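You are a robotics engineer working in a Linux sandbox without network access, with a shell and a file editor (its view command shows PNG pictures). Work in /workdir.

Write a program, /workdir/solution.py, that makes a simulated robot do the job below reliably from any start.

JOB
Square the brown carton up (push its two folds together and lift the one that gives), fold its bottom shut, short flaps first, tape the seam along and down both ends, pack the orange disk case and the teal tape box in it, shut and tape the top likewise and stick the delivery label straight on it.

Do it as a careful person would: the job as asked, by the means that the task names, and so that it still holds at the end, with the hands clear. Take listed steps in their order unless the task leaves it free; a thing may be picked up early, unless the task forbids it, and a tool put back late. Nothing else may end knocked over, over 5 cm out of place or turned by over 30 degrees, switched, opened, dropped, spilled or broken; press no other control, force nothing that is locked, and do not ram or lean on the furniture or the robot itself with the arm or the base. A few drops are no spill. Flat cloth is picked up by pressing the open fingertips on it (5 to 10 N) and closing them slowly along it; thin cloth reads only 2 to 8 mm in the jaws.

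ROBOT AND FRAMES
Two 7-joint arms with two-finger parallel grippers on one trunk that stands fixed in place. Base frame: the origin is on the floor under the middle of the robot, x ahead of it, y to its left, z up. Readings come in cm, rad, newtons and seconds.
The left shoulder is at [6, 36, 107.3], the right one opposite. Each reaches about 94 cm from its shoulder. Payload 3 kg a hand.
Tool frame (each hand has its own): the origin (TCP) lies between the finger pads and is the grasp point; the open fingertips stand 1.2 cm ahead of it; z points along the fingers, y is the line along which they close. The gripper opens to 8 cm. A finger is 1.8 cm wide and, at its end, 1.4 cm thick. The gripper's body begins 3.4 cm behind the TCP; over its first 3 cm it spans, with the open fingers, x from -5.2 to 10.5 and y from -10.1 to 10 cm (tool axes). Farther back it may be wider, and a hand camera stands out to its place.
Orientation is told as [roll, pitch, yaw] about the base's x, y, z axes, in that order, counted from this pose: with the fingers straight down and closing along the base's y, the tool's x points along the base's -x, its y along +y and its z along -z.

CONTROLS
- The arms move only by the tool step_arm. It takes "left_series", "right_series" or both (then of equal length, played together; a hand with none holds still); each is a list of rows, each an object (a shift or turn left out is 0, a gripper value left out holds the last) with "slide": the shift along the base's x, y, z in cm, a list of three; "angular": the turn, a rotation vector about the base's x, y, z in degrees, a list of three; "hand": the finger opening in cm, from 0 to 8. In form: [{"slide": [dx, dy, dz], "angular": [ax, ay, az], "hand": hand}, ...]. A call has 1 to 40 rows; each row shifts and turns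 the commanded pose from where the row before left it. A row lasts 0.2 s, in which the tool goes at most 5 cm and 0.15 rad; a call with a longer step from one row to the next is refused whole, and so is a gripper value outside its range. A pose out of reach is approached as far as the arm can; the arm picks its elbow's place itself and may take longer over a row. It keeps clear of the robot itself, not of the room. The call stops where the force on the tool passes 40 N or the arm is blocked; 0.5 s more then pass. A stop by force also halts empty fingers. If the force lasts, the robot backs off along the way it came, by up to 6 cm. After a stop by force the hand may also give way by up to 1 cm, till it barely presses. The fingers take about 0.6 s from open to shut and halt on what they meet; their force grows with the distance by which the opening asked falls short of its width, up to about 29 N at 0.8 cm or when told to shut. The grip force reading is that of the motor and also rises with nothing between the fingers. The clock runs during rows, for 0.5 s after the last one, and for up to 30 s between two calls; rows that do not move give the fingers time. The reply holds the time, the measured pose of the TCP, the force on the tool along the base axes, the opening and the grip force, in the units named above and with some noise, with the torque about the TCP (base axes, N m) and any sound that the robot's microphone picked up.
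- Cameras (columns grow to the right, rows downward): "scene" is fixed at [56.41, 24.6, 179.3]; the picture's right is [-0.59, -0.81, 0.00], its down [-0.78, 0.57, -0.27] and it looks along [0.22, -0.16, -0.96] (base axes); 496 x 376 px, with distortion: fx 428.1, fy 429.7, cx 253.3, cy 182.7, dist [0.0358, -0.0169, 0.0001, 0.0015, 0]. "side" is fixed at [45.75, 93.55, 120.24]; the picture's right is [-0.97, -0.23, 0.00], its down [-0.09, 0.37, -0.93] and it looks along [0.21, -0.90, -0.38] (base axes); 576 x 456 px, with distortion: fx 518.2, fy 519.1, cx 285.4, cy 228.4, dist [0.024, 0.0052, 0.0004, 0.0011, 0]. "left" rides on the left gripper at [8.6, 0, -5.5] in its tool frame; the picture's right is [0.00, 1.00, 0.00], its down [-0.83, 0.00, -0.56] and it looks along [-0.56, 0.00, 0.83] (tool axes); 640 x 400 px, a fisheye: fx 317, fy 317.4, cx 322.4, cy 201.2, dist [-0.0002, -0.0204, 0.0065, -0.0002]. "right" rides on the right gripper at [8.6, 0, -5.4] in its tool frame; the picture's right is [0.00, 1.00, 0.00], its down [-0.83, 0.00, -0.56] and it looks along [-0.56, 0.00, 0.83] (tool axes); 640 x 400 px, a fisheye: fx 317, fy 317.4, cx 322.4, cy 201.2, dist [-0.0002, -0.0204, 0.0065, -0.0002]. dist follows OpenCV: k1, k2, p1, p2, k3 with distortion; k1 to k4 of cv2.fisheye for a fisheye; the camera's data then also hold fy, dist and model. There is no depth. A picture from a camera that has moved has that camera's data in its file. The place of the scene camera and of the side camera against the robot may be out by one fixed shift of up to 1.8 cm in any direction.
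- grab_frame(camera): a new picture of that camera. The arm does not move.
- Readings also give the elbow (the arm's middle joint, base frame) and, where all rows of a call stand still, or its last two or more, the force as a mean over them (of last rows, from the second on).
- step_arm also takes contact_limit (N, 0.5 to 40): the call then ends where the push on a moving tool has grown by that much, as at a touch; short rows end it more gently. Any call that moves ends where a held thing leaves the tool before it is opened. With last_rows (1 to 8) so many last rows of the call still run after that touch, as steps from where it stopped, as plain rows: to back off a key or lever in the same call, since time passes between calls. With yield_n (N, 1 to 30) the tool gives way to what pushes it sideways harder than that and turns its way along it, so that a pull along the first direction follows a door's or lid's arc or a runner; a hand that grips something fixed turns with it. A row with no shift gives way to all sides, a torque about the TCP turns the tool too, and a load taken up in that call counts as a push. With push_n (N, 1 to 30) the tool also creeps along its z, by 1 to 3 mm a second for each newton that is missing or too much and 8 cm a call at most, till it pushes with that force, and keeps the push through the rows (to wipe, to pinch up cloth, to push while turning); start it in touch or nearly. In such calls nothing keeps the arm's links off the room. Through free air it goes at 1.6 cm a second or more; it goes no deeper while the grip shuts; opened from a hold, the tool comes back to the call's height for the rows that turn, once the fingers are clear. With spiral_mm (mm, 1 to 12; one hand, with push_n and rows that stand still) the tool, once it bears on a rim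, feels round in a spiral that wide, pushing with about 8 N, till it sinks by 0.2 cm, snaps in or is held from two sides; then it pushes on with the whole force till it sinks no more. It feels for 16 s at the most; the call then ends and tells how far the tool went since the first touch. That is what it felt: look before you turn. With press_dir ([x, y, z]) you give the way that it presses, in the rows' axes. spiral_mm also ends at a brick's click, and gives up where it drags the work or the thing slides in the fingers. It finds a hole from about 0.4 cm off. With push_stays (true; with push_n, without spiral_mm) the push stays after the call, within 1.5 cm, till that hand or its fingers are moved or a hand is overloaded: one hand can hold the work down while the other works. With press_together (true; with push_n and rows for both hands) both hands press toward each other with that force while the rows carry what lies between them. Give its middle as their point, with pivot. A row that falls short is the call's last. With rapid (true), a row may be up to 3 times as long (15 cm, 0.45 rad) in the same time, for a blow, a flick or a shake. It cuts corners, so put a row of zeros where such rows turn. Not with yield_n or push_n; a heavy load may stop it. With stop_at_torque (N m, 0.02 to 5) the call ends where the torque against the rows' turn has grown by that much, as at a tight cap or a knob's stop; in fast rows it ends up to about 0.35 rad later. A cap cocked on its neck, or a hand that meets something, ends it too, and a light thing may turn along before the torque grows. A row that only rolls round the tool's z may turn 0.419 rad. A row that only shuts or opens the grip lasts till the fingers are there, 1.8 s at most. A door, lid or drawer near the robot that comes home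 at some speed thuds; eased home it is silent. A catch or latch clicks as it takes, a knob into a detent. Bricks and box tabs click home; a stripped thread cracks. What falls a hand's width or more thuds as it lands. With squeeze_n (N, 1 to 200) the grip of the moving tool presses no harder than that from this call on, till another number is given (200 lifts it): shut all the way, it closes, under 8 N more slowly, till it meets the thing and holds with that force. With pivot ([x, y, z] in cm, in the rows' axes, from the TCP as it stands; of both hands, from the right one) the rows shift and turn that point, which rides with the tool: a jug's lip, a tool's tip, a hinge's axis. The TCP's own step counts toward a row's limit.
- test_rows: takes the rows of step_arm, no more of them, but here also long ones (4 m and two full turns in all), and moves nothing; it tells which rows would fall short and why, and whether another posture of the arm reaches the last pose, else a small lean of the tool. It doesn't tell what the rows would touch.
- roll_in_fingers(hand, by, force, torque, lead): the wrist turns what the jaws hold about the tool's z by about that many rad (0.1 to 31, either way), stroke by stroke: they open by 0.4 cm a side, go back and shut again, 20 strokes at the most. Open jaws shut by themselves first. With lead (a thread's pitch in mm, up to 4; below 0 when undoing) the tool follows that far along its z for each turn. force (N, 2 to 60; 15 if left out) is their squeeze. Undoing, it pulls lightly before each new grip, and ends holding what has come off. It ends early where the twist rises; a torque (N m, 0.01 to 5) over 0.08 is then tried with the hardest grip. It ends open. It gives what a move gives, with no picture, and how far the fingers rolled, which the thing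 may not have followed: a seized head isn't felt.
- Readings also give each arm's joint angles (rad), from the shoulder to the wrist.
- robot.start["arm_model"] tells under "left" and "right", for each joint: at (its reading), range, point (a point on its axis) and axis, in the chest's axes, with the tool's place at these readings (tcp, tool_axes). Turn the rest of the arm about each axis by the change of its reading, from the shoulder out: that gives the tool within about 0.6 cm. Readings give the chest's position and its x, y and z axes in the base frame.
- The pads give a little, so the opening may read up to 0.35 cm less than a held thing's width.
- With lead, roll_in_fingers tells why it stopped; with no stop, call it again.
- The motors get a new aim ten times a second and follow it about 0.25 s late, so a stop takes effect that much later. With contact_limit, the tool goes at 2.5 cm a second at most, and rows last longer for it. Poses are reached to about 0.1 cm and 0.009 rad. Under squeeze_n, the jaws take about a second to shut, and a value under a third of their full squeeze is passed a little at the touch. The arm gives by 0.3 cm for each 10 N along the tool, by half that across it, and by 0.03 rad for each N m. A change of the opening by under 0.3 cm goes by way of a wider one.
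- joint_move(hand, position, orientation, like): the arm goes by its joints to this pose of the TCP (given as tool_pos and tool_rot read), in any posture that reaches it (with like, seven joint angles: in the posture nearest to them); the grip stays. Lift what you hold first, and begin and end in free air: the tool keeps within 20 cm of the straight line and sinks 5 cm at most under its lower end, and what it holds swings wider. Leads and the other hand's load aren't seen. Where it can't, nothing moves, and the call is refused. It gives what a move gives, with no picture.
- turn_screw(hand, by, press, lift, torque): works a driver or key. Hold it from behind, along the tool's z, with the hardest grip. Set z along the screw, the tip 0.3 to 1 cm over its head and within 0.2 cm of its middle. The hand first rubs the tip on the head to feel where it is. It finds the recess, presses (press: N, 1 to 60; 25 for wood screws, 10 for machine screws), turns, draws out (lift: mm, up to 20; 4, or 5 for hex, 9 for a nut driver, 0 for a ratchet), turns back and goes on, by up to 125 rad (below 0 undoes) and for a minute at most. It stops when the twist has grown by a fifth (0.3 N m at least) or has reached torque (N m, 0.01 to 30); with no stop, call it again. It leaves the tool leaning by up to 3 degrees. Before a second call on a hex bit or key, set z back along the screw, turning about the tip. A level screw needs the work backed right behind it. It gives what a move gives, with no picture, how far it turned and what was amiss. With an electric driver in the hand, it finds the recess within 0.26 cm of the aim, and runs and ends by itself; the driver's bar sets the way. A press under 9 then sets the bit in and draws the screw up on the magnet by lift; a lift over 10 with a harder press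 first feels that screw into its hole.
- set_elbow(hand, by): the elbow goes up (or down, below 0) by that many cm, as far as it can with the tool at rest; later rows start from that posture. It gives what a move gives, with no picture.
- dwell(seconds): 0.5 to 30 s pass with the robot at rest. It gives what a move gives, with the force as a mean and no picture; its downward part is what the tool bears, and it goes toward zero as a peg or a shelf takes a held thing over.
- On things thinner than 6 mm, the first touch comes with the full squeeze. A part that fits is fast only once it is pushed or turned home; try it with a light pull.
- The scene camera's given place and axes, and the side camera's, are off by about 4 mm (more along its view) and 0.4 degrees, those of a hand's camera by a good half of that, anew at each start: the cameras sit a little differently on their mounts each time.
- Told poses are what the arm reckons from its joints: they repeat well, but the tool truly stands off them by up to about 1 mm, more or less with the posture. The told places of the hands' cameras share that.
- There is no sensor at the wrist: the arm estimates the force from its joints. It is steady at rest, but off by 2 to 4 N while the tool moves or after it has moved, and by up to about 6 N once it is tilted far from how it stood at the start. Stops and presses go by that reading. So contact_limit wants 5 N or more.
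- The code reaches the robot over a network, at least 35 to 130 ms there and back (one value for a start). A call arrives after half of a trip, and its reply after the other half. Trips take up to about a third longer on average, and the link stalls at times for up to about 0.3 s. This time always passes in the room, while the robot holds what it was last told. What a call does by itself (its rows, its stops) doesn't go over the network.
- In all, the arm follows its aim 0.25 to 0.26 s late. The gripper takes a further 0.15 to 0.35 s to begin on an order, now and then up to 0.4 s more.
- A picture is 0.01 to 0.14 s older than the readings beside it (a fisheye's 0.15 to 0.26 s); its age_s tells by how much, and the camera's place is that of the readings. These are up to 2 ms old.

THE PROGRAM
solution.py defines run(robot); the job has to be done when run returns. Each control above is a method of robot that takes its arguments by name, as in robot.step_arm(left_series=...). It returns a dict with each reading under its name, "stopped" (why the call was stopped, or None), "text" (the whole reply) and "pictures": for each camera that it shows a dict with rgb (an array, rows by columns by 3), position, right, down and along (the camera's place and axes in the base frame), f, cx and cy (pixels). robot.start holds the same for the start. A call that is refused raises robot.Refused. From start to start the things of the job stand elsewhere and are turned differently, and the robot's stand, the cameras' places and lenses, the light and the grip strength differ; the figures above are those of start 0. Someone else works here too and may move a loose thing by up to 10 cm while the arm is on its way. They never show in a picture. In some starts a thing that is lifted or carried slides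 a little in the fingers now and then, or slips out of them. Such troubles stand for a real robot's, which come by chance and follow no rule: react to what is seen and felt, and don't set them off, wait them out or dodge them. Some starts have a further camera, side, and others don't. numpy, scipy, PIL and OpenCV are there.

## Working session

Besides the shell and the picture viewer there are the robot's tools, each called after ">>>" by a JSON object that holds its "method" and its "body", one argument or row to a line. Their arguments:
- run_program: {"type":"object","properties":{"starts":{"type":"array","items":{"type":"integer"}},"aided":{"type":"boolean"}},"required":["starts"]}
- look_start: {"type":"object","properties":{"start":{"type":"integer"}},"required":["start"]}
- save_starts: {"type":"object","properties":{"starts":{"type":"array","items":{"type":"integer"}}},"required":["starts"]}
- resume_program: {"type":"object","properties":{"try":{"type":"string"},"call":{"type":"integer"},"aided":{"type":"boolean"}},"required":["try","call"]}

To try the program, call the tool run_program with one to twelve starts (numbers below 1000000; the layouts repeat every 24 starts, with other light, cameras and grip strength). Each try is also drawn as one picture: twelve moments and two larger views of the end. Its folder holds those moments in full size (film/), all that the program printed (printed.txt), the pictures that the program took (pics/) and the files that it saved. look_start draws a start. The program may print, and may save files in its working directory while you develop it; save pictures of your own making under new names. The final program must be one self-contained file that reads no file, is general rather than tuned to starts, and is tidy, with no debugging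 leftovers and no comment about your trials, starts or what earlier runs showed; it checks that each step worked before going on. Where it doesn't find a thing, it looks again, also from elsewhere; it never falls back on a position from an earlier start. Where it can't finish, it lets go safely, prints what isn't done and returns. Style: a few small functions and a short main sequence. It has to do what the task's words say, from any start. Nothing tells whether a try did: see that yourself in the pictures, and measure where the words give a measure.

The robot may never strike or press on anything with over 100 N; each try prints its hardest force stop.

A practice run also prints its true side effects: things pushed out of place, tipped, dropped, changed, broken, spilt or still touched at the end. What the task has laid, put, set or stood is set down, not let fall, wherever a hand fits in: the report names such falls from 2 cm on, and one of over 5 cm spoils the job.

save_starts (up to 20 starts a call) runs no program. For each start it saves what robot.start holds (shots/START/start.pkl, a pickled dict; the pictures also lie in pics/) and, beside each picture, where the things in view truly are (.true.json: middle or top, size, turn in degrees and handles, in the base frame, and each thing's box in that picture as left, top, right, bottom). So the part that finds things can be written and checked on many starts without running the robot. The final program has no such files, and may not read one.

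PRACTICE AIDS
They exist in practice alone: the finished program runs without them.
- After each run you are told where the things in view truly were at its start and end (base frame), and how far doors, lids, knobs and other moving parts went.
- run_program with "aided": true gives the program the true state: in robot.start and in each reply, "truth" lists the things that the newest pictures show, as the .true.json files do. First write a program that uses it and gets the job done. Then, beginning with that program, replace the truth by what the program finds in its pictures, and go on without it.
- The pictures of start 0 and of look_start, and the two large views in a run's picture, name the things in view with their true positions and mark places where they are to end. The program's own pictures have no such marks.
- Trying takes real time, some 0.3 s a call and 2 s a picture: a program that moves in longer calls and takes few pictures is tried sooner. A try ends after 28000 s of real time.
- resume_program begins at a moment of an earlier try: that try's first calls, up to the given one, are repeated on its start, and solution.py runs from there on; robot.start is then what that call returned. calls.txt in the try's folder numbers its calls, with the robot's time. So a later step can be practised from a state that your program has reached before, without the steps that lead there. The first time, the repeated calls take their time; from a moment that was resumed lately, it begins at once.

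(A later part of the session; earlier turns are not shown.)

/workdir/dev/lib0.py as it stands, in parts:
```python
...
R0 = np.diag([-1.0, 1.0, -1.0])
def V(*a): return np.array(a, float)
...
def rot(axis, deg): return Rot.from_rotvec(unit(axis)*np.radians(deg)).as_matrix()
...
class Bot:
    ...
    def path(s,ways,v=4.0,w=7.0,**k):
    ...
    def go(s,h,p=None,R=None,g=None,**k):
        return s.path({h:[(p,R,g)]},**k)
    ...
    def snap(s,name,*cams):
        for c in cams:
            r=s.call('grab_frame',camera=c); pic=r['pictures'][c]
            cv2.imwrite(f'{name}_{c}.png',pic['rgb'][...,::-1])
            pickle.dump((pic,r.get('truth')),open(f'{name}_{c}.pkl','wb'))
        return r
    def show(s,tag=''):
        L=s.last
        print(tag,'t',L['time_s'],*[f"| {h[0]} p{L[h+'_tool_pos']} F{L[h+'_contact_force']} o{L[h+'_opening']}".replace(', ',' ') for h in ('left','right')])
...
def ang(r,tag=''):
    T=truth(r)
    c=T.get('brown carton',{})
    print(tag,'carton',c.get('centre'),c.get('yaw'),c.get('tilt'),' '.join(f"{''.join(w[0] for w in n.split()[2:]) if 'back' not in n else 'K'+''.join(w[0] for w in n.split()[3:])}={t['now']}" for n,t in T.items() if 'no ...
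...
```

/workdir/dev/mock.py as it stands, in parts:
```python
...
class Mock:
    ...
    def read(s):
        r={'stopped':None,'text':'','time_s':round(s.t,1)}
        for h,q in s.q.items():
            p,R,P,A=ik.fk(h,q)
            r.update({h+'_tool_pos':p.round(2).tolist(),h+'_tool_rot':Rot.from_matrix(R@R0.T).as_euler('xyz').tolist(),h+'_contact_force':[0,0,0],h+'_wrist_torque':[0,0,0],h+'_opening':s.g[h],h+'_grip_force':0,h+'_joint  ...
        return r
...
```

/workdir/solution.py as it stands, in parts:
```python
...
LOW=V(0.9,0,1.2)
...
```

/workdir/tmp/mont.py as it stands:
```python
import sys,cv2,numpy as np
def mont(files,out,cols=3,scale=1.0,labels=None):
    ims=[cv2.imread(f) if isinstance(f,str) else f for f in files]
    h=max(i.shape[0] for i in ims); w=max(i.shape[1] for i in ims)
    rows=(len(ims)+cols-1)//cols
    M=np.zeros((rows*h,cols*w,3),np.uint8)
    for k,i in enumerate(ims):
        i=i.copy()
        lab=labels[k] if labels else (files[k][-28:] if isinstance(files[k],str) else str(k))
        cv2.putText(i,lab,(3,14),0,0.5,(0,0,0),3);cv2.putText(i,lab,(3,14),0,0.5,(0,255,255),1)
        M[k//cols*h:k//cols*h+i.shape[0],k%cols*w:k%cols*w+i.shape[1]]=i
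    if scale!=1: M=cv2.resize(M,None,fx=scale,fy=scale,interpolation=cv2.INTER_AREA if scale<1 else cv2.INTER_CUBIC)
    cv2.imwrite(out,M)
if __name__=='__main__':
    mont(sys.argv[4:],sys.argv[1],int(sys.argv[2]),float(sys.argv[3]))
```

View /workdir/tmp/a.png

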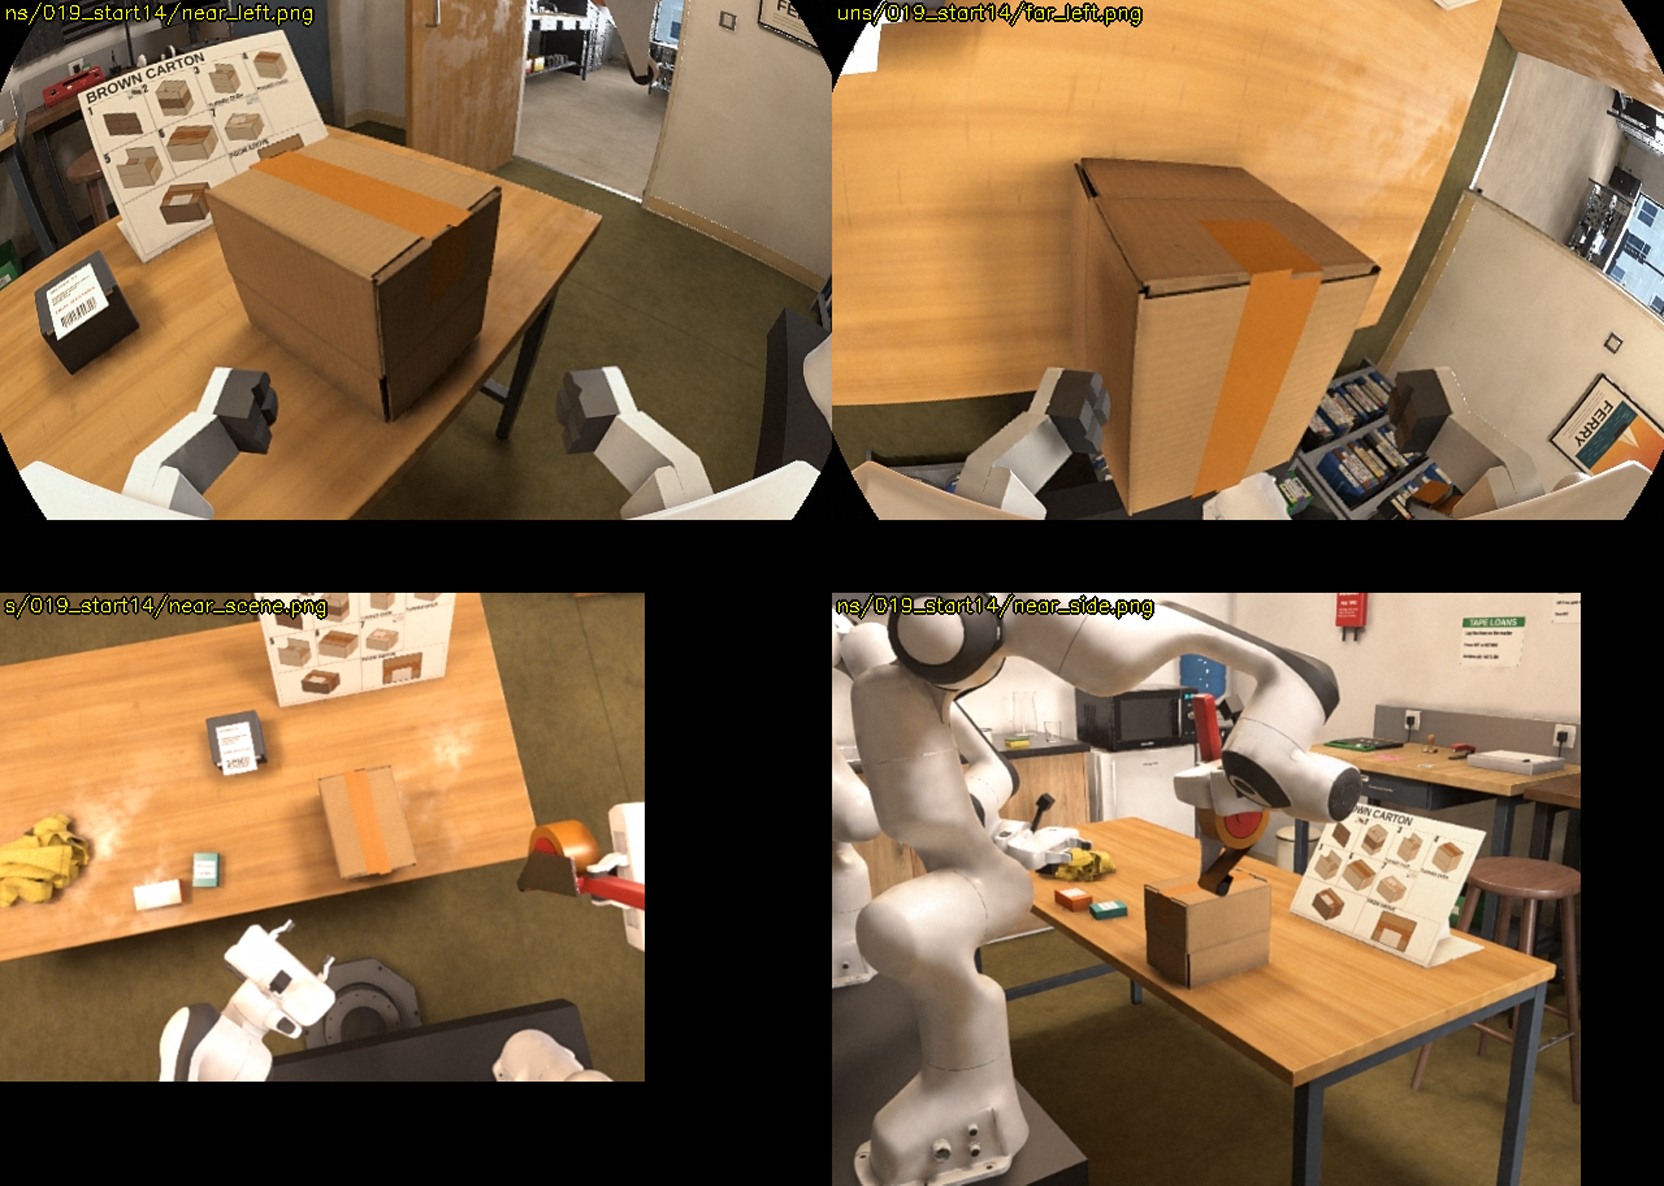

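```bash
cd /workdir && python3 -c "
import cv2,numpy as np
im=cv2.imread('runs/019_start14/near_left.png')[120:330,260:420].astype(float)
a=cv2.resize(np.clip(255*(im/255)**0.55*1.25,0,255).astype('uint8'),None,fx=4,fy=4,interpolation=cv2.INTER_CUBIC)
im=cv2.imread('runs/019_start14/far_left.png')[110:320,220:440]
b=cv2.resize(im,None,fx=4,fy=4,interpolation=cv2.INTER_CUBIC)
cv2.imwrite('tmp/a.png',np.hstack([a,b]))"
```

```text
(no output)
```

View /workdir/tmp/a.png

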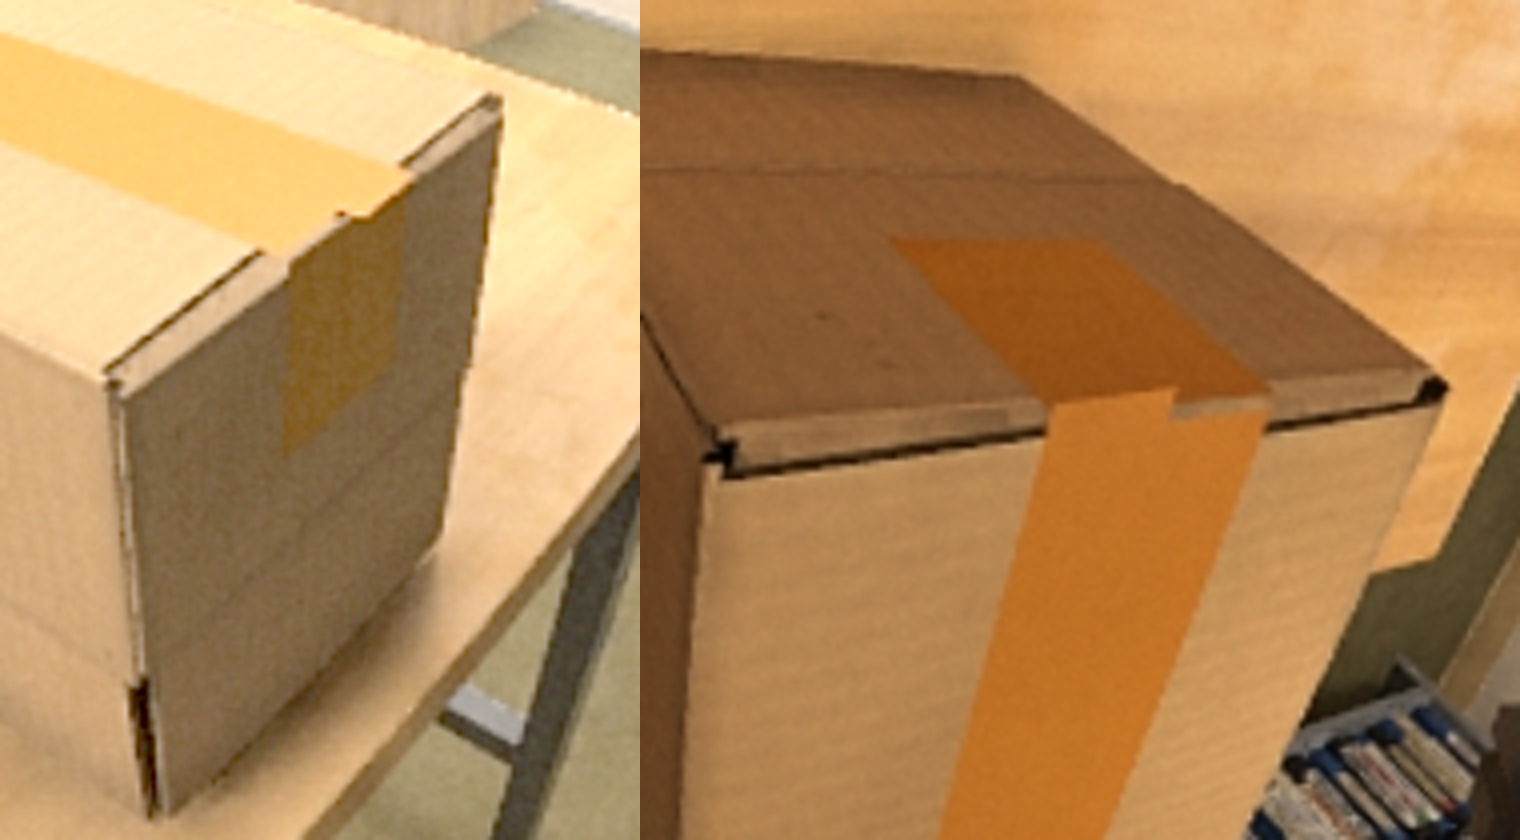

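```bash
cd /workdir && ls runs/003_start1 runs/004_start1 runs/005_start14 | head -80; python3 -c "
import json
for t in json.load(open('shots/14/pics/000_scene.true.json')) if isinstance(json.load(open('shots/14/pics/000_scene.true.json')),list) else json.load(open('shots/14/pics/000_scene.true.json'))['things']:
    if 'carton' not in t['name']: print(t)
"; ls shots/14/pics
```

```text
runs/003_start1:
calls.txt
card0_right.pkl
card0_right.png
card1_right.pkl
card1_right.png
card2_right.pkl
card2_right.png
end_scene.pkl
end_scene.png
end_side.pkl
end_side.png
film
film.png
gun0_right.pkl
gun0_right.png
gun1_right.pkl
gun1_right.png
gun2_right.pkl
gun2_right.png
lab0_left.pkl
lab0_left.png
lab1_left.pkl
lab1_left.png
pics
printed.txt
solution.py

runs/004_start1:
calls.txt
film
film.png
gun0_right.pkl
gun0_right.png
gun1_right.pkl
gun1_right.png
gun2_right.pkl
gun2_right.png
h0_right.pkl
h0_right.png
h1_right.pkl
h1_right.png
h2_right.pkl
h2_right.png
h3_left.pkl
h3_left.png
pics
printed.txt
solution.py

runs/005_start14:
calls.txt
film
film.png
pics
printed.txt
s022_side.pkl
s022_side.png
s050_side.pkl
s050_side.png
s090_side.pkl
s090_side.png
s0_side.pkl
s0_side.png
s115_side.pkl
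s115_side.png
s200_side.pkl
s200_side.png
s201_side.pkl
s201_side.png
solution.py
{'name': 'orange disk case', 'centre': [57.4, 18.0, 76.7], 'size': [5.5, 10.5, 3.4], 'yaw': -9.0, 'tilt': 0, 'foot_top_z': [75.0, 78.4], 'box': [183, 215, 219, 235]}
{'name': 'teal tape box', 'centre': [70.2, 26.7, 76.2], 'size': [5.6, 8.0, 2.4], 'yaw': 119.0, 'tilt': 0, 'foot_top_z': [75.0, 77.4], 'box': [152, 175, 183, 201]}
{'name': 'delivery label', 'centre': [89.5, 17.5, 82.5], 'size': [7.6, 11.4, 0.0], 'yaw': -90.0, 'tilt': 0, 'foot_top_z': [82.4, 82.6], 'box': [166, 99, 197, 140]}
{'name': 'label feeder', 'centre': [92.1, 17.5, 78.7], 'size': [12.0, 11.8, 7.5], 'yaw': -90.0, 'tilt': 0, 'foot_top_z': [75.0, 82.5], 'box': [158, 90, 206, 137]}
000_left.json
000_left.png
000_left.true.json
000_right.json
000_right.png
000_right.true.json
000_scene.json
000_scene.png
000_scene.true.json
000_side.json
000_side.png
000_side.true.json
```

```bash
cd /workdir && R=runs/003_start1; python3 tmp/mont.py tmp/a.png 2 1.3 $R/lab0_left.png $R/lab1_left.png $R/card1_right.png $R/card2_right.png
```

```text
(no output)
```

View /workdir/tmp/a.png

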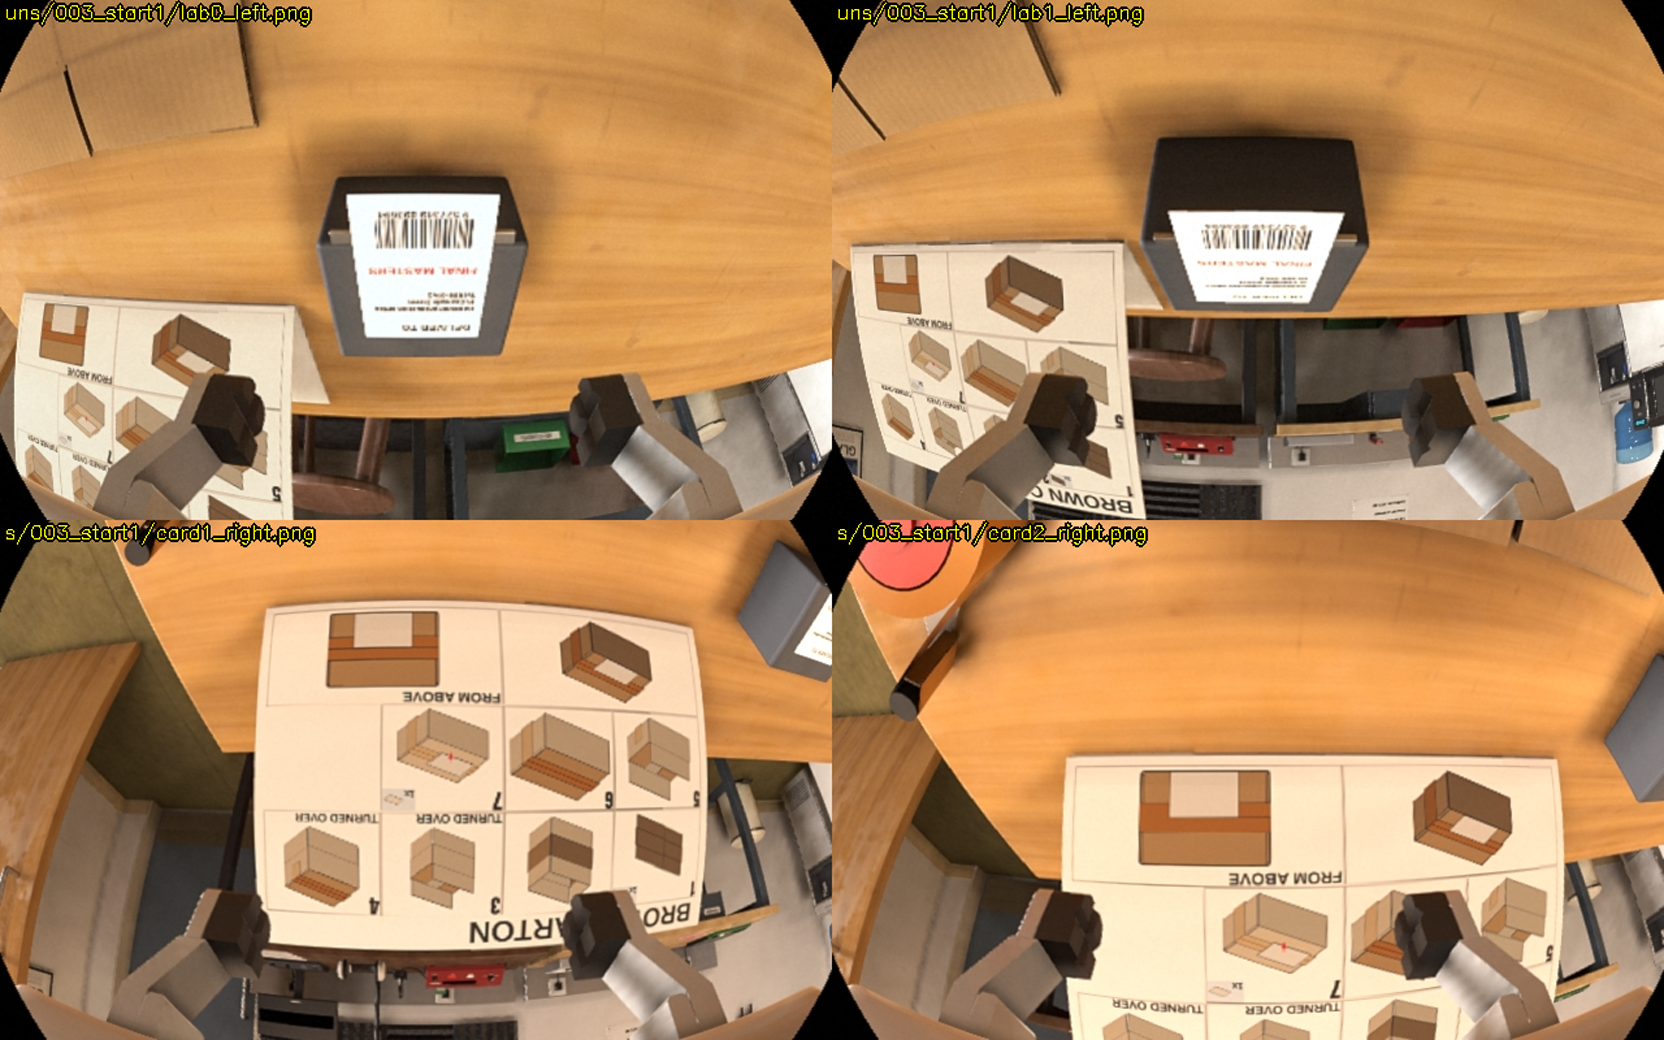

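```bash
cd /workdir && sed -n '114,142p' runs/019_start14/calls.txt | tr '\n' ';'; cat > dev/lib3.py <<'EOF'
TIP=V(-0.9,0,1.2); LOW=V(0.9,0,1.2); END=V(0,0,1.2)
HANDS=(('left',1),('right',-1))
def sind(a): return np.sin(np.radians(a))
def cosd(a): return np.cos(np.radians(a))
def hand(twist=0,side=0,ahead=0):
    """fingers down, twisted about the vertical, then swung to point to the left by side and ahead by ahead"""
    return rot(Y,-ahead)@rot(X,side)@rot(Z,twist)@R0
class Place:
    def __init__(s,c,yaw): s.c=V(c[0],c[1],75); s.yaw=yaw; s.R=rot(Z,yaw)
    def pose(s,p,R,g=None,tip=V(0,0,0)): return s.c+s.R@(V(*p)-R@tip),s.R@R,g
def both(b,pose,steps,**k): return b.path({h:[pose(sg,*st) for st in steps] for h,sg in HANDS},**k)
def find_box(b,name):
    mid,C,th,fl=state(b,name); T=b.T
    ys=[t['yaw'] for n,t in T.items() if n in('brown carton','brown carton inside top')]
    yaw=np.degrees(np.arctan2(C[1,0],C[0,0])) if not ys else ys[0]
    return Place(mid,(yaw+45)%90-45)
def flip(b,box,dest):
    h0,h1,half=11.6,5.95,7.85
    def pose(sg,at,a,h,gap,g=None):
        tilt=15-35*a/180; R=rot(Y,a)@hand(-90*sg,-sg*(90-tilt))
        return at.pose((0,sg*(half+gap+0.9*abs(sind(tilt))),h),R,g,END)
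    both(b,pose,[(box,0,h0+12,10,7),(box,0,h0,6),(box,0,h0,1.5)])
    both(b,pose,[(box,0,h0,-0.25)],v=0.5); b.show('hug')
    both(b,pose,[(box,0,18,-0.25)]+[(dest,a,18,-0.25) for a in range(6,181,6)]+[(dest,180,h1+1,-0.25)],v=2); b.show('turned'); state(b,'f1')
    both(b,pose,[(dest,180,h1-0.05,-0.25),(dest,180,h1,1)],v=0.4)
    both(b,pose,[(dest,180,h1+1,5),(dest,180,h1+18,7)])
def spread(b,box):
    def long(sg,a,lift=0,inset=0,g=None):
        return box.pose((0,sg*(7.5+5.3*sind(a)-inset),9.9+5.3*cosd(a)+lift),hand(-90*sg,-20*sg),g,LOW)
    both(b,long,[(0,9,0,7),(0,4,1.7),(0,0,1.7)])
    both(b,long,[(a,) for a in range(0,101,10)],v=1.5); b.show('long'); state(b,'p0')
    both(b,long,[(70,2,1),(45,6,1),(45,12)])
    def short(sg,a,lift=0,inset=0,g=None):
        return box.pose((-sg*(10.5+5.3*sind(a)-inset),0,9.5+5.3*cosd(a)+lift),hand(0,0,20 if sg>0 else 15),g,LOW if sg>0 else TIP)
    both(b,short,[(0,10,-3,4),(0,4,1.5),(0,0,1.5)])
    both(b,short,[(a,) for a in range(0,81,10)],v=1.5); b.show('short'); state(b,'p1')
    both(b,short,[(50,2,1),(25,6,1),(25,12)])
def pack(b,box,item,high,floor):
    R=hand(90,-22); grip=high-0.1
    b.path({'left':[(b.cmd['left'][0]+Z*3,None),item.pose((0,0,24),R,8),item.pose((0,0,grip),R)]})
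    b.go('left',g=0,squeeze_n=25); b.show('item')
    b.path({'left':[item.pose((0,0,26),R),box.pose((0,-1,26),R),box.pose((0,-1,17),R)]})
    b.go('left',*box.pose((0,-1,floor+grip+0.1),R),v=0.5,contact_limit=7); b.show('in'); state(b,f'in{high}')
    b.go('left',g=7); b.go('left',*box.pose((0,-1,14),R),v=1.5); b.go('left',*box.pose((0,-1,26),R))
def fold_short(b,box,zh):
    def pose(sg,d,h,g=8):
        R=hand(-90*sg,-12*sg,0 if sg>0 else 15)
        return box.pose((-sg*(10.675-d),0,zh+h),R,g,V(0,(g/2+0.7)*np.sign(R[0,1]*sg),1.2))
    both(b,pose,[(-5.5,14,0),(-5.5,4,0)])
    both(b,pose,[(-2,4),(-0.9,4),(0.4,3.9),(1.6,3.3),(2.3,2.2),(2.4,0.5),(2.2,-3)],v=0.7); b.show('deep'); state(b,'fs0')
    both(b,pose,[(2.4,3),(2.4,14)],v=2)
def fold_long(b,box,zh,a0):
    def pose(sg,a,off=0,g=None):
        tilt=np.interp(a,[-45,20],[60,40]); n=0.175+0.9*abs(cosd(tilt+a))+off
        return box.pose((0,sg*(7.675-5.2*sind(a)+n*cosd(a)),zh+5.2*cosd(a)+n*sind(a)),hand(-90*sg,-tilt*sg),g,END)
    def over(sg,y,h,g=None): return box.pose((0,sg*y,zh+h),hand(-90*sg,-55*sg),g,END)
    both(b,over,[(17,14,7),(17,4)])
    both(b,pose,[(a,) for a in range(a0,91,10)],v=1.2); b.show('long'); state(b,'fl0')
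    both(b,pose,[(70,1),(45,2)],v=2); both(b,over,[(16,13)])
def hold(b,box,zh,r=5.8):
    at=lambda h,g=None:box.pose((-8.3,0,zh+h),hand(0,0,15),g,LOW)
    b.path({'left':[at(12,8),at(5.5)],'right':[(b.cmd['right'][0]-Y*10+Z*3,None,6),(None,None)]})
    for a in (45,55,67,80): b.go('left',*at(r*cosd(a)+0.2,2*(7.675-r*sind(a))+0.3*cosd(a)),v=0.3)
    b.go('left',*at(-0.3),v=0.3); b.show('held')
GT=V(-19,3.5,0.2); TG=np.diag([-1.,1,-1])
def take_gun(b,gun):
    b.path({'right':[gun.pose(GT+Z*22,TG,6),gun.pose(GT+Z*2.9,TG)]})
    b.go('right',g=0,squeeze_n=200); b.show('grip')
    b.path({'right':[gun.pose(GT+Z*8,TG),gun.pose(GT+Z*33,TG)]},v=3)
def put_gun(b,gun):
    b.path({'right':[gun.pose(GT+Z*33,TG),gun.pose(GT+Z*4.5,TG)]},v=3,w=6)
    b.go('right',*gun.pose(GT+Z*2.7,TG),v=0.4); b.show('gun down')
    b.go('right',g=6); b.go('right',*gun.pose(GT+Z*25,TG))
def tape(b,box,top):
    def gun(x,z,lean,y=0):
        gx=X*sind(lean)-Z*cosd(lean); G=np.column_stack([gx,np.cross(-Y,gx),-Y])
        return box.pose(V(x,y,top+z)+G@GT,G@TG)
    def roll(*way,**k): return b.path({'right':[gun(*w) for w in way]},**k)
    wall=12.1
    roll((wall+3,8,0,-10),(wall+2,-2,0),(wall+1,-5,0),v=3,w=6)
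    roll((wall-0.9,-5,0),v=0.3); b.show('wall')
    roll((wall-0.9,-0.8,0),*[(10.85+cosd(a),sind(a),0) for a in (0,30,60,90)],(4.5,0.75,0),v=0.6); b.show('top')
    side=lambda y,h:box.pose((0,y,top+h),hand(-90,-45),8,LOW)
    p=b.cmd['left'][0]
    b.path({'left':[(p+Z*2,None),(p+Z*4+Y*16,None,8),side(12,5),side(5.5,2)]})
    b.go('left',*side(5.5,-0.35),v=0.4); b.show('side')
    roll((0,0.75,10),(-7,0.6,25),(-10.6,0.6,30),(-11.5,1.2,35),(-13,0.5,50),(-13,-0.6,55),v=0.8); b.show('corner')
    roll((-wall+0.5,-0.6,55),(-wall+0.5,-5,55),v=0.4); b.show('down')
    roll((-wall+0.5,-5,48),(-wall+0.5,-5,40),v=0.4,w=3); b.show('cut')
    roll((-wall-3,-5,40),(-wall-4,8,30),(-wall,12,10,-22),v=2.5)
    b.path({'left':[side(5.5,2),side(14,14)]},v=2)
EOF
cat > dev/e14.py <<'EOF'
def run(robot):
    b=Bot(robot); gun=Place((89.8,-43.4),2)
    box=find_box(b,'s0')
    b.path({'right':[(b.cmd['right'][0]+Z*8,None),(V(48,-33,121),None)]})
    b.go('left',b.cmd['left'][0]+Z*12+Y*8)
    put_gun(b,gun)
    flip(b,box,Place((66,-8),0)); box=find_box(b,'flipped')
    spread(b,box); box=find_box(b,'spread')
    b.go('right',V(55,-35,105),R0)
    pack(b,box,Place((60,42),0),3.4,0.35); box=find_box(b,'packed1')
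    pack(b,box,Place((63.7,30.5),79),2.4,3.75); box=find_box(b,'packed2'); b.snap('packed','left')
    fold_short(b,box,9.5); box=find_box(b,'shorts')
    fold_long(b,box,9.9,-50); box=find_box(b,'longs')
    hold(b,box,9.9); box=find_box(b,'held')
    take_gun(b,gun); tape(b,box,10.1); put_gun(b,gun); find_box(b,'end'); b.snap('end','scene')
EOF
cat dev/lib0.py dev/lib3.py dev/e14.py > solution.py
cat > tmp/t4.py <<'EOF'
import sys,warnings; sys.path.insert(0,'/workdir/dev'); warnings.simplefilter('ignore')
exec(open('/workdir/solution.py').read()); from mock import Mock
m=Mock(); Bot.show=lambda s,t='':print('      --',t); Bot.snap=lambda *a:None; Bot.T={}
state=lambda *a,**k:(V(66.1,-8.2,0),np.eye(3),90,{})
b=Bot(m); m.quiet=True; b.go('left',V(66,-2,94),hand(-90,-45)); b.go('right',V(60,-30,110),hand(0,90)); b.go('right',V(38.6,-8.8,109),rot(Y,-33)@hand(-90,90)); m.start=m.read(); m.quiet=False
run(m)
EOF
python3 tmp/t4.py
```

```text
114 196.8 s grab_frame;115 198.9 s step_arm;116 206.1 s step_arm;117 211.8 s step_arm;118 213.4 s step_arm;119 215.9 s step_arm;120 216.0 s grab_frame;121 217.9 s step_arm;122 219.6 s step_arm;123 221.2 s step_arm;124 222.7 s step_arm;125 223.8 s step_arm;126 224.6 s step_arm;127 225.9 s step_arm;128 227.1 s step_arm;129 228.8 s step_arm;130 231.1 s step_arm;131 231.2 s grab_frame;132 233.5 s step_arm;133 234.7 s step_arm;134 241.4 s step_arm;135 241.5 s grab_frame;136 241.7 s grab_frame;137 241.9 s grab_frame;138 250.6 s step_arm;139 252.8 s step_arm;140 252.9 s grab_frame;   4 rows 9 gap 18.4 | r margin 0.26 j4 err 0.0 low 116.6
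   5 rows 4 gap 38.3 | l margin 1.18 j2 err 0.0 low 92.6
   6 rows 28 gap 34.9 | r margin 0.75 j4 err 0.0 low 78.5
   7 rows 5 gap 36.5 | r margin 0.96 j2 err 0.0 low 76.7
      -- gun down
   8 rows 1 gap 36.5 | r margin 0.96 j2 err 0.0 low 76.7
   9 rows 6 gap 34.9 | r margin 1.04 j2 err 0.0 low 80.4
   10 rows 23 gap 18.7 | l margin 0.84 j2 err 0.0 low 78.0 | r margin 1.03 j2 err 0.0 low 78.0
   11 rows 4 gap 15.2 | l margin 0.83 j2 err 0.0 low 78.0 | r margin 1.03 j2 err 0.0 low 78.0
      -- hug
   12 rows 40 gap 15.2 | l margin 0.81 j2 err 0.0 low 78.9 | r margin 0.97 j2 err 0.0 low 78.9
      -- turned
   13 rows 7 gap 15.2 | l margin 0.78 j2 err 0.0 low 77.9 | r margin 0.94 j2 err 0.0 low 77.9
   14 rows 7 gap 21.7 | l margin 0.82 j2 err 0.0 low 78.4 | r margin 0.96 j2 err 0.0 low 78.4
   15 rows 30 gap 3.8 | l margin 1.05 j2 err 0.0 low 90.2 | r margin 1.09 j4 err 0.0 low 90.2
   16 rows 12 gap 5.5 | l margin 1.02 j2 err 0.0 low 84.0 | r margin 1.05 j4 err 0.0 low 84.0
      -- long
   17 rows 6 gap 12.7 | l margin 1.06 j2 err 0.0 low 86.3 | r margin 1.05 j4 err 0.0 low 86.3
!! 18 rows 16 gap 0.3 | l margin 0.9 j7 err 0.0 low 89.8 | r margin 1.06 j2 err 0.0 low 89.3
!! 19 rows 9 gap 0.2 | l margin 0.69 j7 err 0.0 low 85.4 | r margin 0.8 j2 err 0.0 low 85.0
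      -- short
!! 20 rows 6 gap 0.1 | l margin 0.75 j7 err 0.0 low 87.7 | r margin 0.87 j2 err 0.0 low 87.2
!! 21 rows 9 gap 1.4 | r margin 0.74 j4 err 0.0 low 101.2
   22 rows 22 gap 6.6 | l margin 0.7 j4 err 0.0 low 76.9
   23 rows 1 gap 60.7 | l margin 0.92 j4 err 0.0 low 76.9
      -- item
!! 24 rows 22 gap 10.7 | l margin 0.16 j7 err 0.0 low 80.6
   25 rows 27 gap 13.3 | l margin 0.3 j7 err 0.0 low 77.3
      -- in
   26 rows 1 gap 19.8 | l margin 0.5 j7 err 0.0 low 77.3
   27 rows 7 gap 14.8 | l margin 0.43 j7 err 0.0 low 78.8
   28 rows 3 gap 10.7 | l margin 0.32 j7 err 0.0 low 91.6
   29 rows 40 gap 10.1 | l margin 0.3 j7 err 0.0 low 97.0
!! 30 rows 8 gap 45.1 | l margin 0.1 j7 err 0.0 low 75.8
   31 rows 1 gap 49.7 | l margin 0.4 j7 err 0.0 low 75.8
      -- item
   32 rows 40 gap 16.4 | l margin 0.35 j7 err 0.0 low 79.8
!! 33 rows 10 gap 10.7 | l margin 0.15 j7 err 0.0 low 90.6
   34 rows 22 gap 13.3 | l margin 0.29 j7 err 0.0 low 79.7
      -- in
   35 rows 1 gap 19.2 | l margin 0.48 j7 err 0.0 low 79.7
   36 rows 6 gap 14.8 | l margin 0.43 j7 err 0.0 low 81.0
   37 rows 3 gap 10.7 | l margin 0.32 j7 err 0.0 low 91.6
!! 38 rows 29 gap 0.1 | l margin 0.44 j7 err 0.0 low 88.3 | r margin 0.77 j4 err 0.0 low 88.1
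   39 rows 19 gap 2.6 | l margin 0.96 j4 err 0.0 low 81.3 | r margin 0.82 j2 err 0.0 low 81.1
      -- deep
   40 rows 10 gap 2.6 | l margin 1.09 j4 err 0.0 low 82.8 | r margin 0.88 j2 err 0.0 low 82.6
   41 rows 10 gap 3.8 | l margin 1.04 j4 err 0.0 low 83.5 | r margin 1.1 j4 err 0.0 low 83.5
   42 rows 19 gap 3.6 | l margin 1.0 j2 err 0.0 low 81.2 | r margin 1.09 j4 err 0.0 low 81.2
      -- long
   43 rows 4 gap 4.4 | l margin 1.03 j2 err 0.0 low 84.3 | r margin 1.09 j4 err 0.0 low 84.3
   44 rows 4 gap 15.1 | l margin 1.15 j4 err 0.0 low 88.8 | r margin 1.08 j4 err 0.0 low 88.8
   45 rows 17 gap 15.5 | l margin 1.08 j4 err 0.0 low 90.4 | r margin 1.11 j4 err 0.0 low 92.7
   46 rows 4 gap 15.6 | l margin 1.09 j2 err 0.0 low 89.2
   47 rows 3 gap 15.7 | l margin 1.07 j2 err 0.0 low 88.4
   48 rows 4 gap 15.7 | l margin 1.06 j2 err 0.0 low 87.4
   49 rows 5 gap 15.8 | l margin 1.03 j2 err 0.0 low 86.1
   50 rows 6 gap 15.9 | l margin 1.01 j2 err 0.0 low 84.6
      -- held
   51 rows 20 gap 14.4 | r margin 0.99 j2 err 0.0 low 76.9
   52 rows 1 gap 14.4 | r margin 0.99 j2 err 0.0 low 76.9
      -- grip
   53 rows 11 gap 14.4 | r margin 1.04 j2 err 0.0 low 79.4
   54 rows 29 gap 11.3 | r margin 0.64 j2 err 0.0 low 93.9
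   55 rows 7 gap 9.7 | r margin 0.65 j2 err 0.0 low 93.9
      -- wall
   56 rows 23 gap 5.4 | r margin 0.74 j2 err 0.0 low 94.5
      -- top
   57 rows 22 gap 5.2 | l margin 0.82 j4 err 0.0 low 84.2
   58 rows 6 gap 10.3 | l margin 1.03 j2 err 0.0 low 81.9
      -- side
   59 rows 40 gap 10.6 | r margin 0.43 j4 err 0.0 low 98.3
   60 rows 10 gap 15.0 | r margin 0.3 j4 err 0.0 low 103.5
      -- corner
   61 rows 15 gap 14.8 | r margin 0.31 j4 err 0.0 low 999.0
      -- down
   62 rows 13 gap 12.5 | r margin 0.39 j4 err 0.0 low 97.1
      -- cut
   63 rows 18 gap 13.9 | r margin 0.36 j4 err 0.0 low 98.7
   64 rows 10 gap 34.1 | l margin 1.05 j2 err 0.0 low 83.0
   65 rows 31 gap 34.9 | r margin 0.86 j4 err 0.0 low 78.5
   66 rows 5 gap 36.2 | r margin 1.0 j2 err 0.0 low 76.7
      -- gun down
   67 rows 1 gap 36.6 | r margin 1.0 j2 err 0.0 low 76.7
   68 rows 6 gap 34.9 | r margin 1.07 j2 err 0.0 low 80.4
```

```bash
cd /workdir && python3 - <<'EOF'
s=open('dev/lib3.py').read()
s=s.replace("hand(0,0,20 if sg>0 else 15),g,LOW if sg>0 else TIP)","hand(0,0,25) if sg>0 else hand(180,0,12),g,LOW)")
s=s.replace("R=hand(90,-22); grip","R=hand(-90,22); grip").replace("box.pose((0,-1,","box.pose((0,1,")
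open('dev/lib3.py','w').write(s)
EOF
cat dev/lib0.py dev/lib3.py dev/e14.py > solution.py; python3 tmp/t4.py | sed -n '19,50p'
```

```text
!! 18 rows 17 gap 1.4 | l margin 0.76 j7 err 0.0 low 89.8 | r margin 1.0 j7 err 0.0 low 89.4
   19 rows 9 gap 3.1 | l margin 0.53 j7 err 0.0 low 85.4 | r margin 0.78 j2 err 0.0 low 85.0
      -- short
   20 rows 6 gap 2.6 | l margin 0.6 j7 err 0.0 low 87.7 | r margin 0.85 j2 err 0.0 low 87.3
!! 21 rows 26 gap 0.9 | r margin 0.74 j4 err 0.0 low 101.0
   22 rows 22 gap 6.6 | l margin 0.77 j4 err 0.0 low 76.9
   23 rows 1 gap 54.0 | l margin 0.85 j4 err 0.0 low 76.9
      -- item
   24 rows 22 gap 7.1 | l margin 0.46 j4 err 0.0 low 80.6
   25 rows 27 gap 7.1 | l margin 0.51 j2 err 0.0 low 77.3
      -- in
   26 rows 1 gap 10.3 | l margin 0.51 j2 err 0.0 low 77.3
   27 rows 7 gap 7.4 | l margin 0.54 j2 err 0.0 low 78.8
   28 rows 3 gap 7.1 | l margin 0.46 j4 err 0.0 low 91.6
!! 29 rows 19 gap 9.3 | l margin 0.46 j4 err 0.7 low 75.9
   30 rows 1 gap 48.1 | l margin 0.96 j2 err 0.0 low 75.9
      -- item
   31 rows 21 gap 7.1 | l margin 0.47 j4 err 0.0 low 79.8
   32 rows 22 gap 7.1 | l margin 0.57 j2 err 0.0 low 79.7
      -- in
   33 rows 1 gap 9.1 | l margin 0.57 j2 err 0.0 low 79.7
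   34 rows 6 gap 7.4 | l margin 0.59 j2 err 0.0 low 81.0
   35 rows 3 gap 7.1 | l margin 0.47 j4 err 0.0 low 91.6
!! 36 rows 17 gap 0.3 | l margin 0.78 j4 err 0.0 low 88.3 | r margin 0.79 j4 err 0.0 low 88.1
   37 rows 19 gap 2.6 | l margin 0.94 j4 err 0.0 low 81.3 | r margin 0.82 j2 err 0.0 low 81.1
      -- deep
   38 rows 10 gap 2.6 | l margin 1.07 j4 err 0.0 low 82.8 | r margin 0.88 j2 err 0.0 low 82.6
   39 rows 10 gap 3.8 | l margin 1.02 j4 err 0.0 low 83.5 | r margin 1.09 j4 err 0.0 low 83.5
   40 rows 19 gap 3.6 | l margin 1.01 j2 err 0.0 low 81.2 | r margin 1.07 j4 err 0.0 low 81.2
      -- long
   41 rows 4 gap 4.4 | l margin 1.04 j2 err 0.0 low 84.3 | r margin 1.08 j4 err 0.0 low 84.3
   42 rows 4 gap 15.1 | l margin 1.14 j4 err 0.0 low 88.8 | r margin 1.07 j4 err 0.0 low 88.8
```

```bash
cd /workdir && python3 - <<'EOF'
s=open('dev/lib3.py').read()
i=s.index("    def short(sg,a,lift=0"); j=s.index("def pack(")
s=s[:i]+"""    short=lambda sg,*a:at_short(box,9.5,sg,*a)
    both(b,short,[(2.2,16,8,10),(2.2,11),(2.2,5.3)])
    both(b,short,[(0,5.3,3.6)]+[(0.9-5.3*sind(a),5.3*cosd(a),3.6) for a in range(10,81,10)],v=1); b.show('short'); state(b,'p1')
    both(b,short,[(-2,6,3.6),(-1,11,3.6),(-1,15,3.6,18)])
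def at_short(box,zh,sg,d,h,g=8,aside=0):
    R=hand(-90*sg,-12*sg,0 if sg>0 else 15)
    return box.pose((-sg*(10.675-d),sg*aside,zh+h),R,g,V(0,(g/2+0.7)*np.sign(R[0,1]*sg),1.2))
"""+s[j:]
i=s.index("    def pose(sg,d,h,g=8):"); j=s.index("    both(b,pose,[(-2,4)")
s=s[:i]+"""    pose=lambda sg,*a:at_short(box,zh,sg,*a)
    both(b,pose,[(-5.5,16,0,14),(-5.5,12,0),(-5.5,4,0)])
"""+s[j:]
open('dev/lib3.py','w').write(s)
s=open('dev/e14.py').read()
s=s.replace("b.go('right',V(55,-35,105),R0)","b.go('right',V(62,-40,105))")
open('dev/e14.py','w').write(s)
EOF
cat dev/lib0.py dev/lib3.py dev/e14.py > solution.py; python3 tmp/t4.py | sed -n '19,50p'
```

```text
   18 rows 9 gap 3.0 | l margin 0.91 j4 err 0.0 low 89.6 | r margin 0.99 j2 err 0.0 low 89.4
   19 rows 9 gap 2.9 | l margin 0.94 j4 err 0.0 low 85.2 | r margin 0.76 j2 err 0.0 low 85.1
      -- short
   20 rows 9 gap 3.7 | l margin 0.74 j4 err 0.0 low 87.8 | r margin 0.85 j2 err 0.0 low 87.6
   21 rows 6 gap 34.7 | r margin 0.8 j4 err 0.0 low 99.8
   22 rows 16 gap 41.9 | l margin 0.76 j4 err 0.0 low 76.9
   23 rows 1 gap 64.9 | l margin 0.89 j4 err 0.0 low 76.9
      -- item
   24 rows 22 gap 15.5 | l margin 0.4 j4 err 0.0 low 80.6
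   25 rows 27 gap 15.3 | l margin 0.44 j2 err 0.0 low 77.3
      -- in
   26 rows 1 gap 17.8 | l margin 0.45 j2 err 0.0 low 77.3
   27 rows 7 gap 15.4 | l margin 0.48 j2 err 0.0 low 78.8
   28 rows 3 gap 15.6 | l margin 0.41 j4 err 0.0 low 91.6
!! 29 rows 19 gap 19.1 | l margin 0.41 j4 err 0.6 low 75.9
   30 rows 1 gap 58.6 | l margin 0.98 j2 err 0.0 low 75.9
      -- item
   31 rows 21 gap 15.5 | l margin 0.46 j4 err 0.0 low 79.8
   32 rows 22 gap 15.3 | l margin 0.56 j2 err 0.0 low 79.7
      -- in
   33 rows 1 gap 16.8 | l margin 0.56 j2 err 0.0 low 79.7
   34 rows 6 gap 15.4 | l margin 0.59 j2 err 0.0 low 81.0
   35 rows 3 gap 15.6 | l margin 0.46 j4 err 0.0 low 91.6
   36 rows 13 gap 6.8 | l margin 0.73 j4 err 0.0 low 88.3 | r margin 0.82 j2 err 0.0 low 88.1
   37 rows 19 gap 2.6 | l margin 0.94 j4 err 0.0 low 81.3 | r margin 0.83 j2 err 0.0 low 81.1
      -- deep
   38 rows 10 gap 2.6 | l margin 1.06 j6 err 0.0 low 82.8 | r margin 0.88 j2 err 0.0 low 82.6
   39 rows 10 gap 3.8 | l margin 1.01 j4 err 0.0 low 83.5 | r margin 1.09 j4 err 0.0 low 83.5
   40 rows 19 gap 3.6 | l margin 0.97 j2 err 0.0 low 81.2 | r margin 1.08 j4 err 0.0 low 81.2
      -- long
   41 rows 4 gap 4.4 | l margin 1.0 j2 err 0.0 low 84.3 | r margin 1.08 j4 err 0.0 low 84.3
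   42 rows 4 gap 15.1 | l margin 1.12 j4 err 0.0 low 88.8 | r margin 1.07 j4 err 0.0 low 88.8
```

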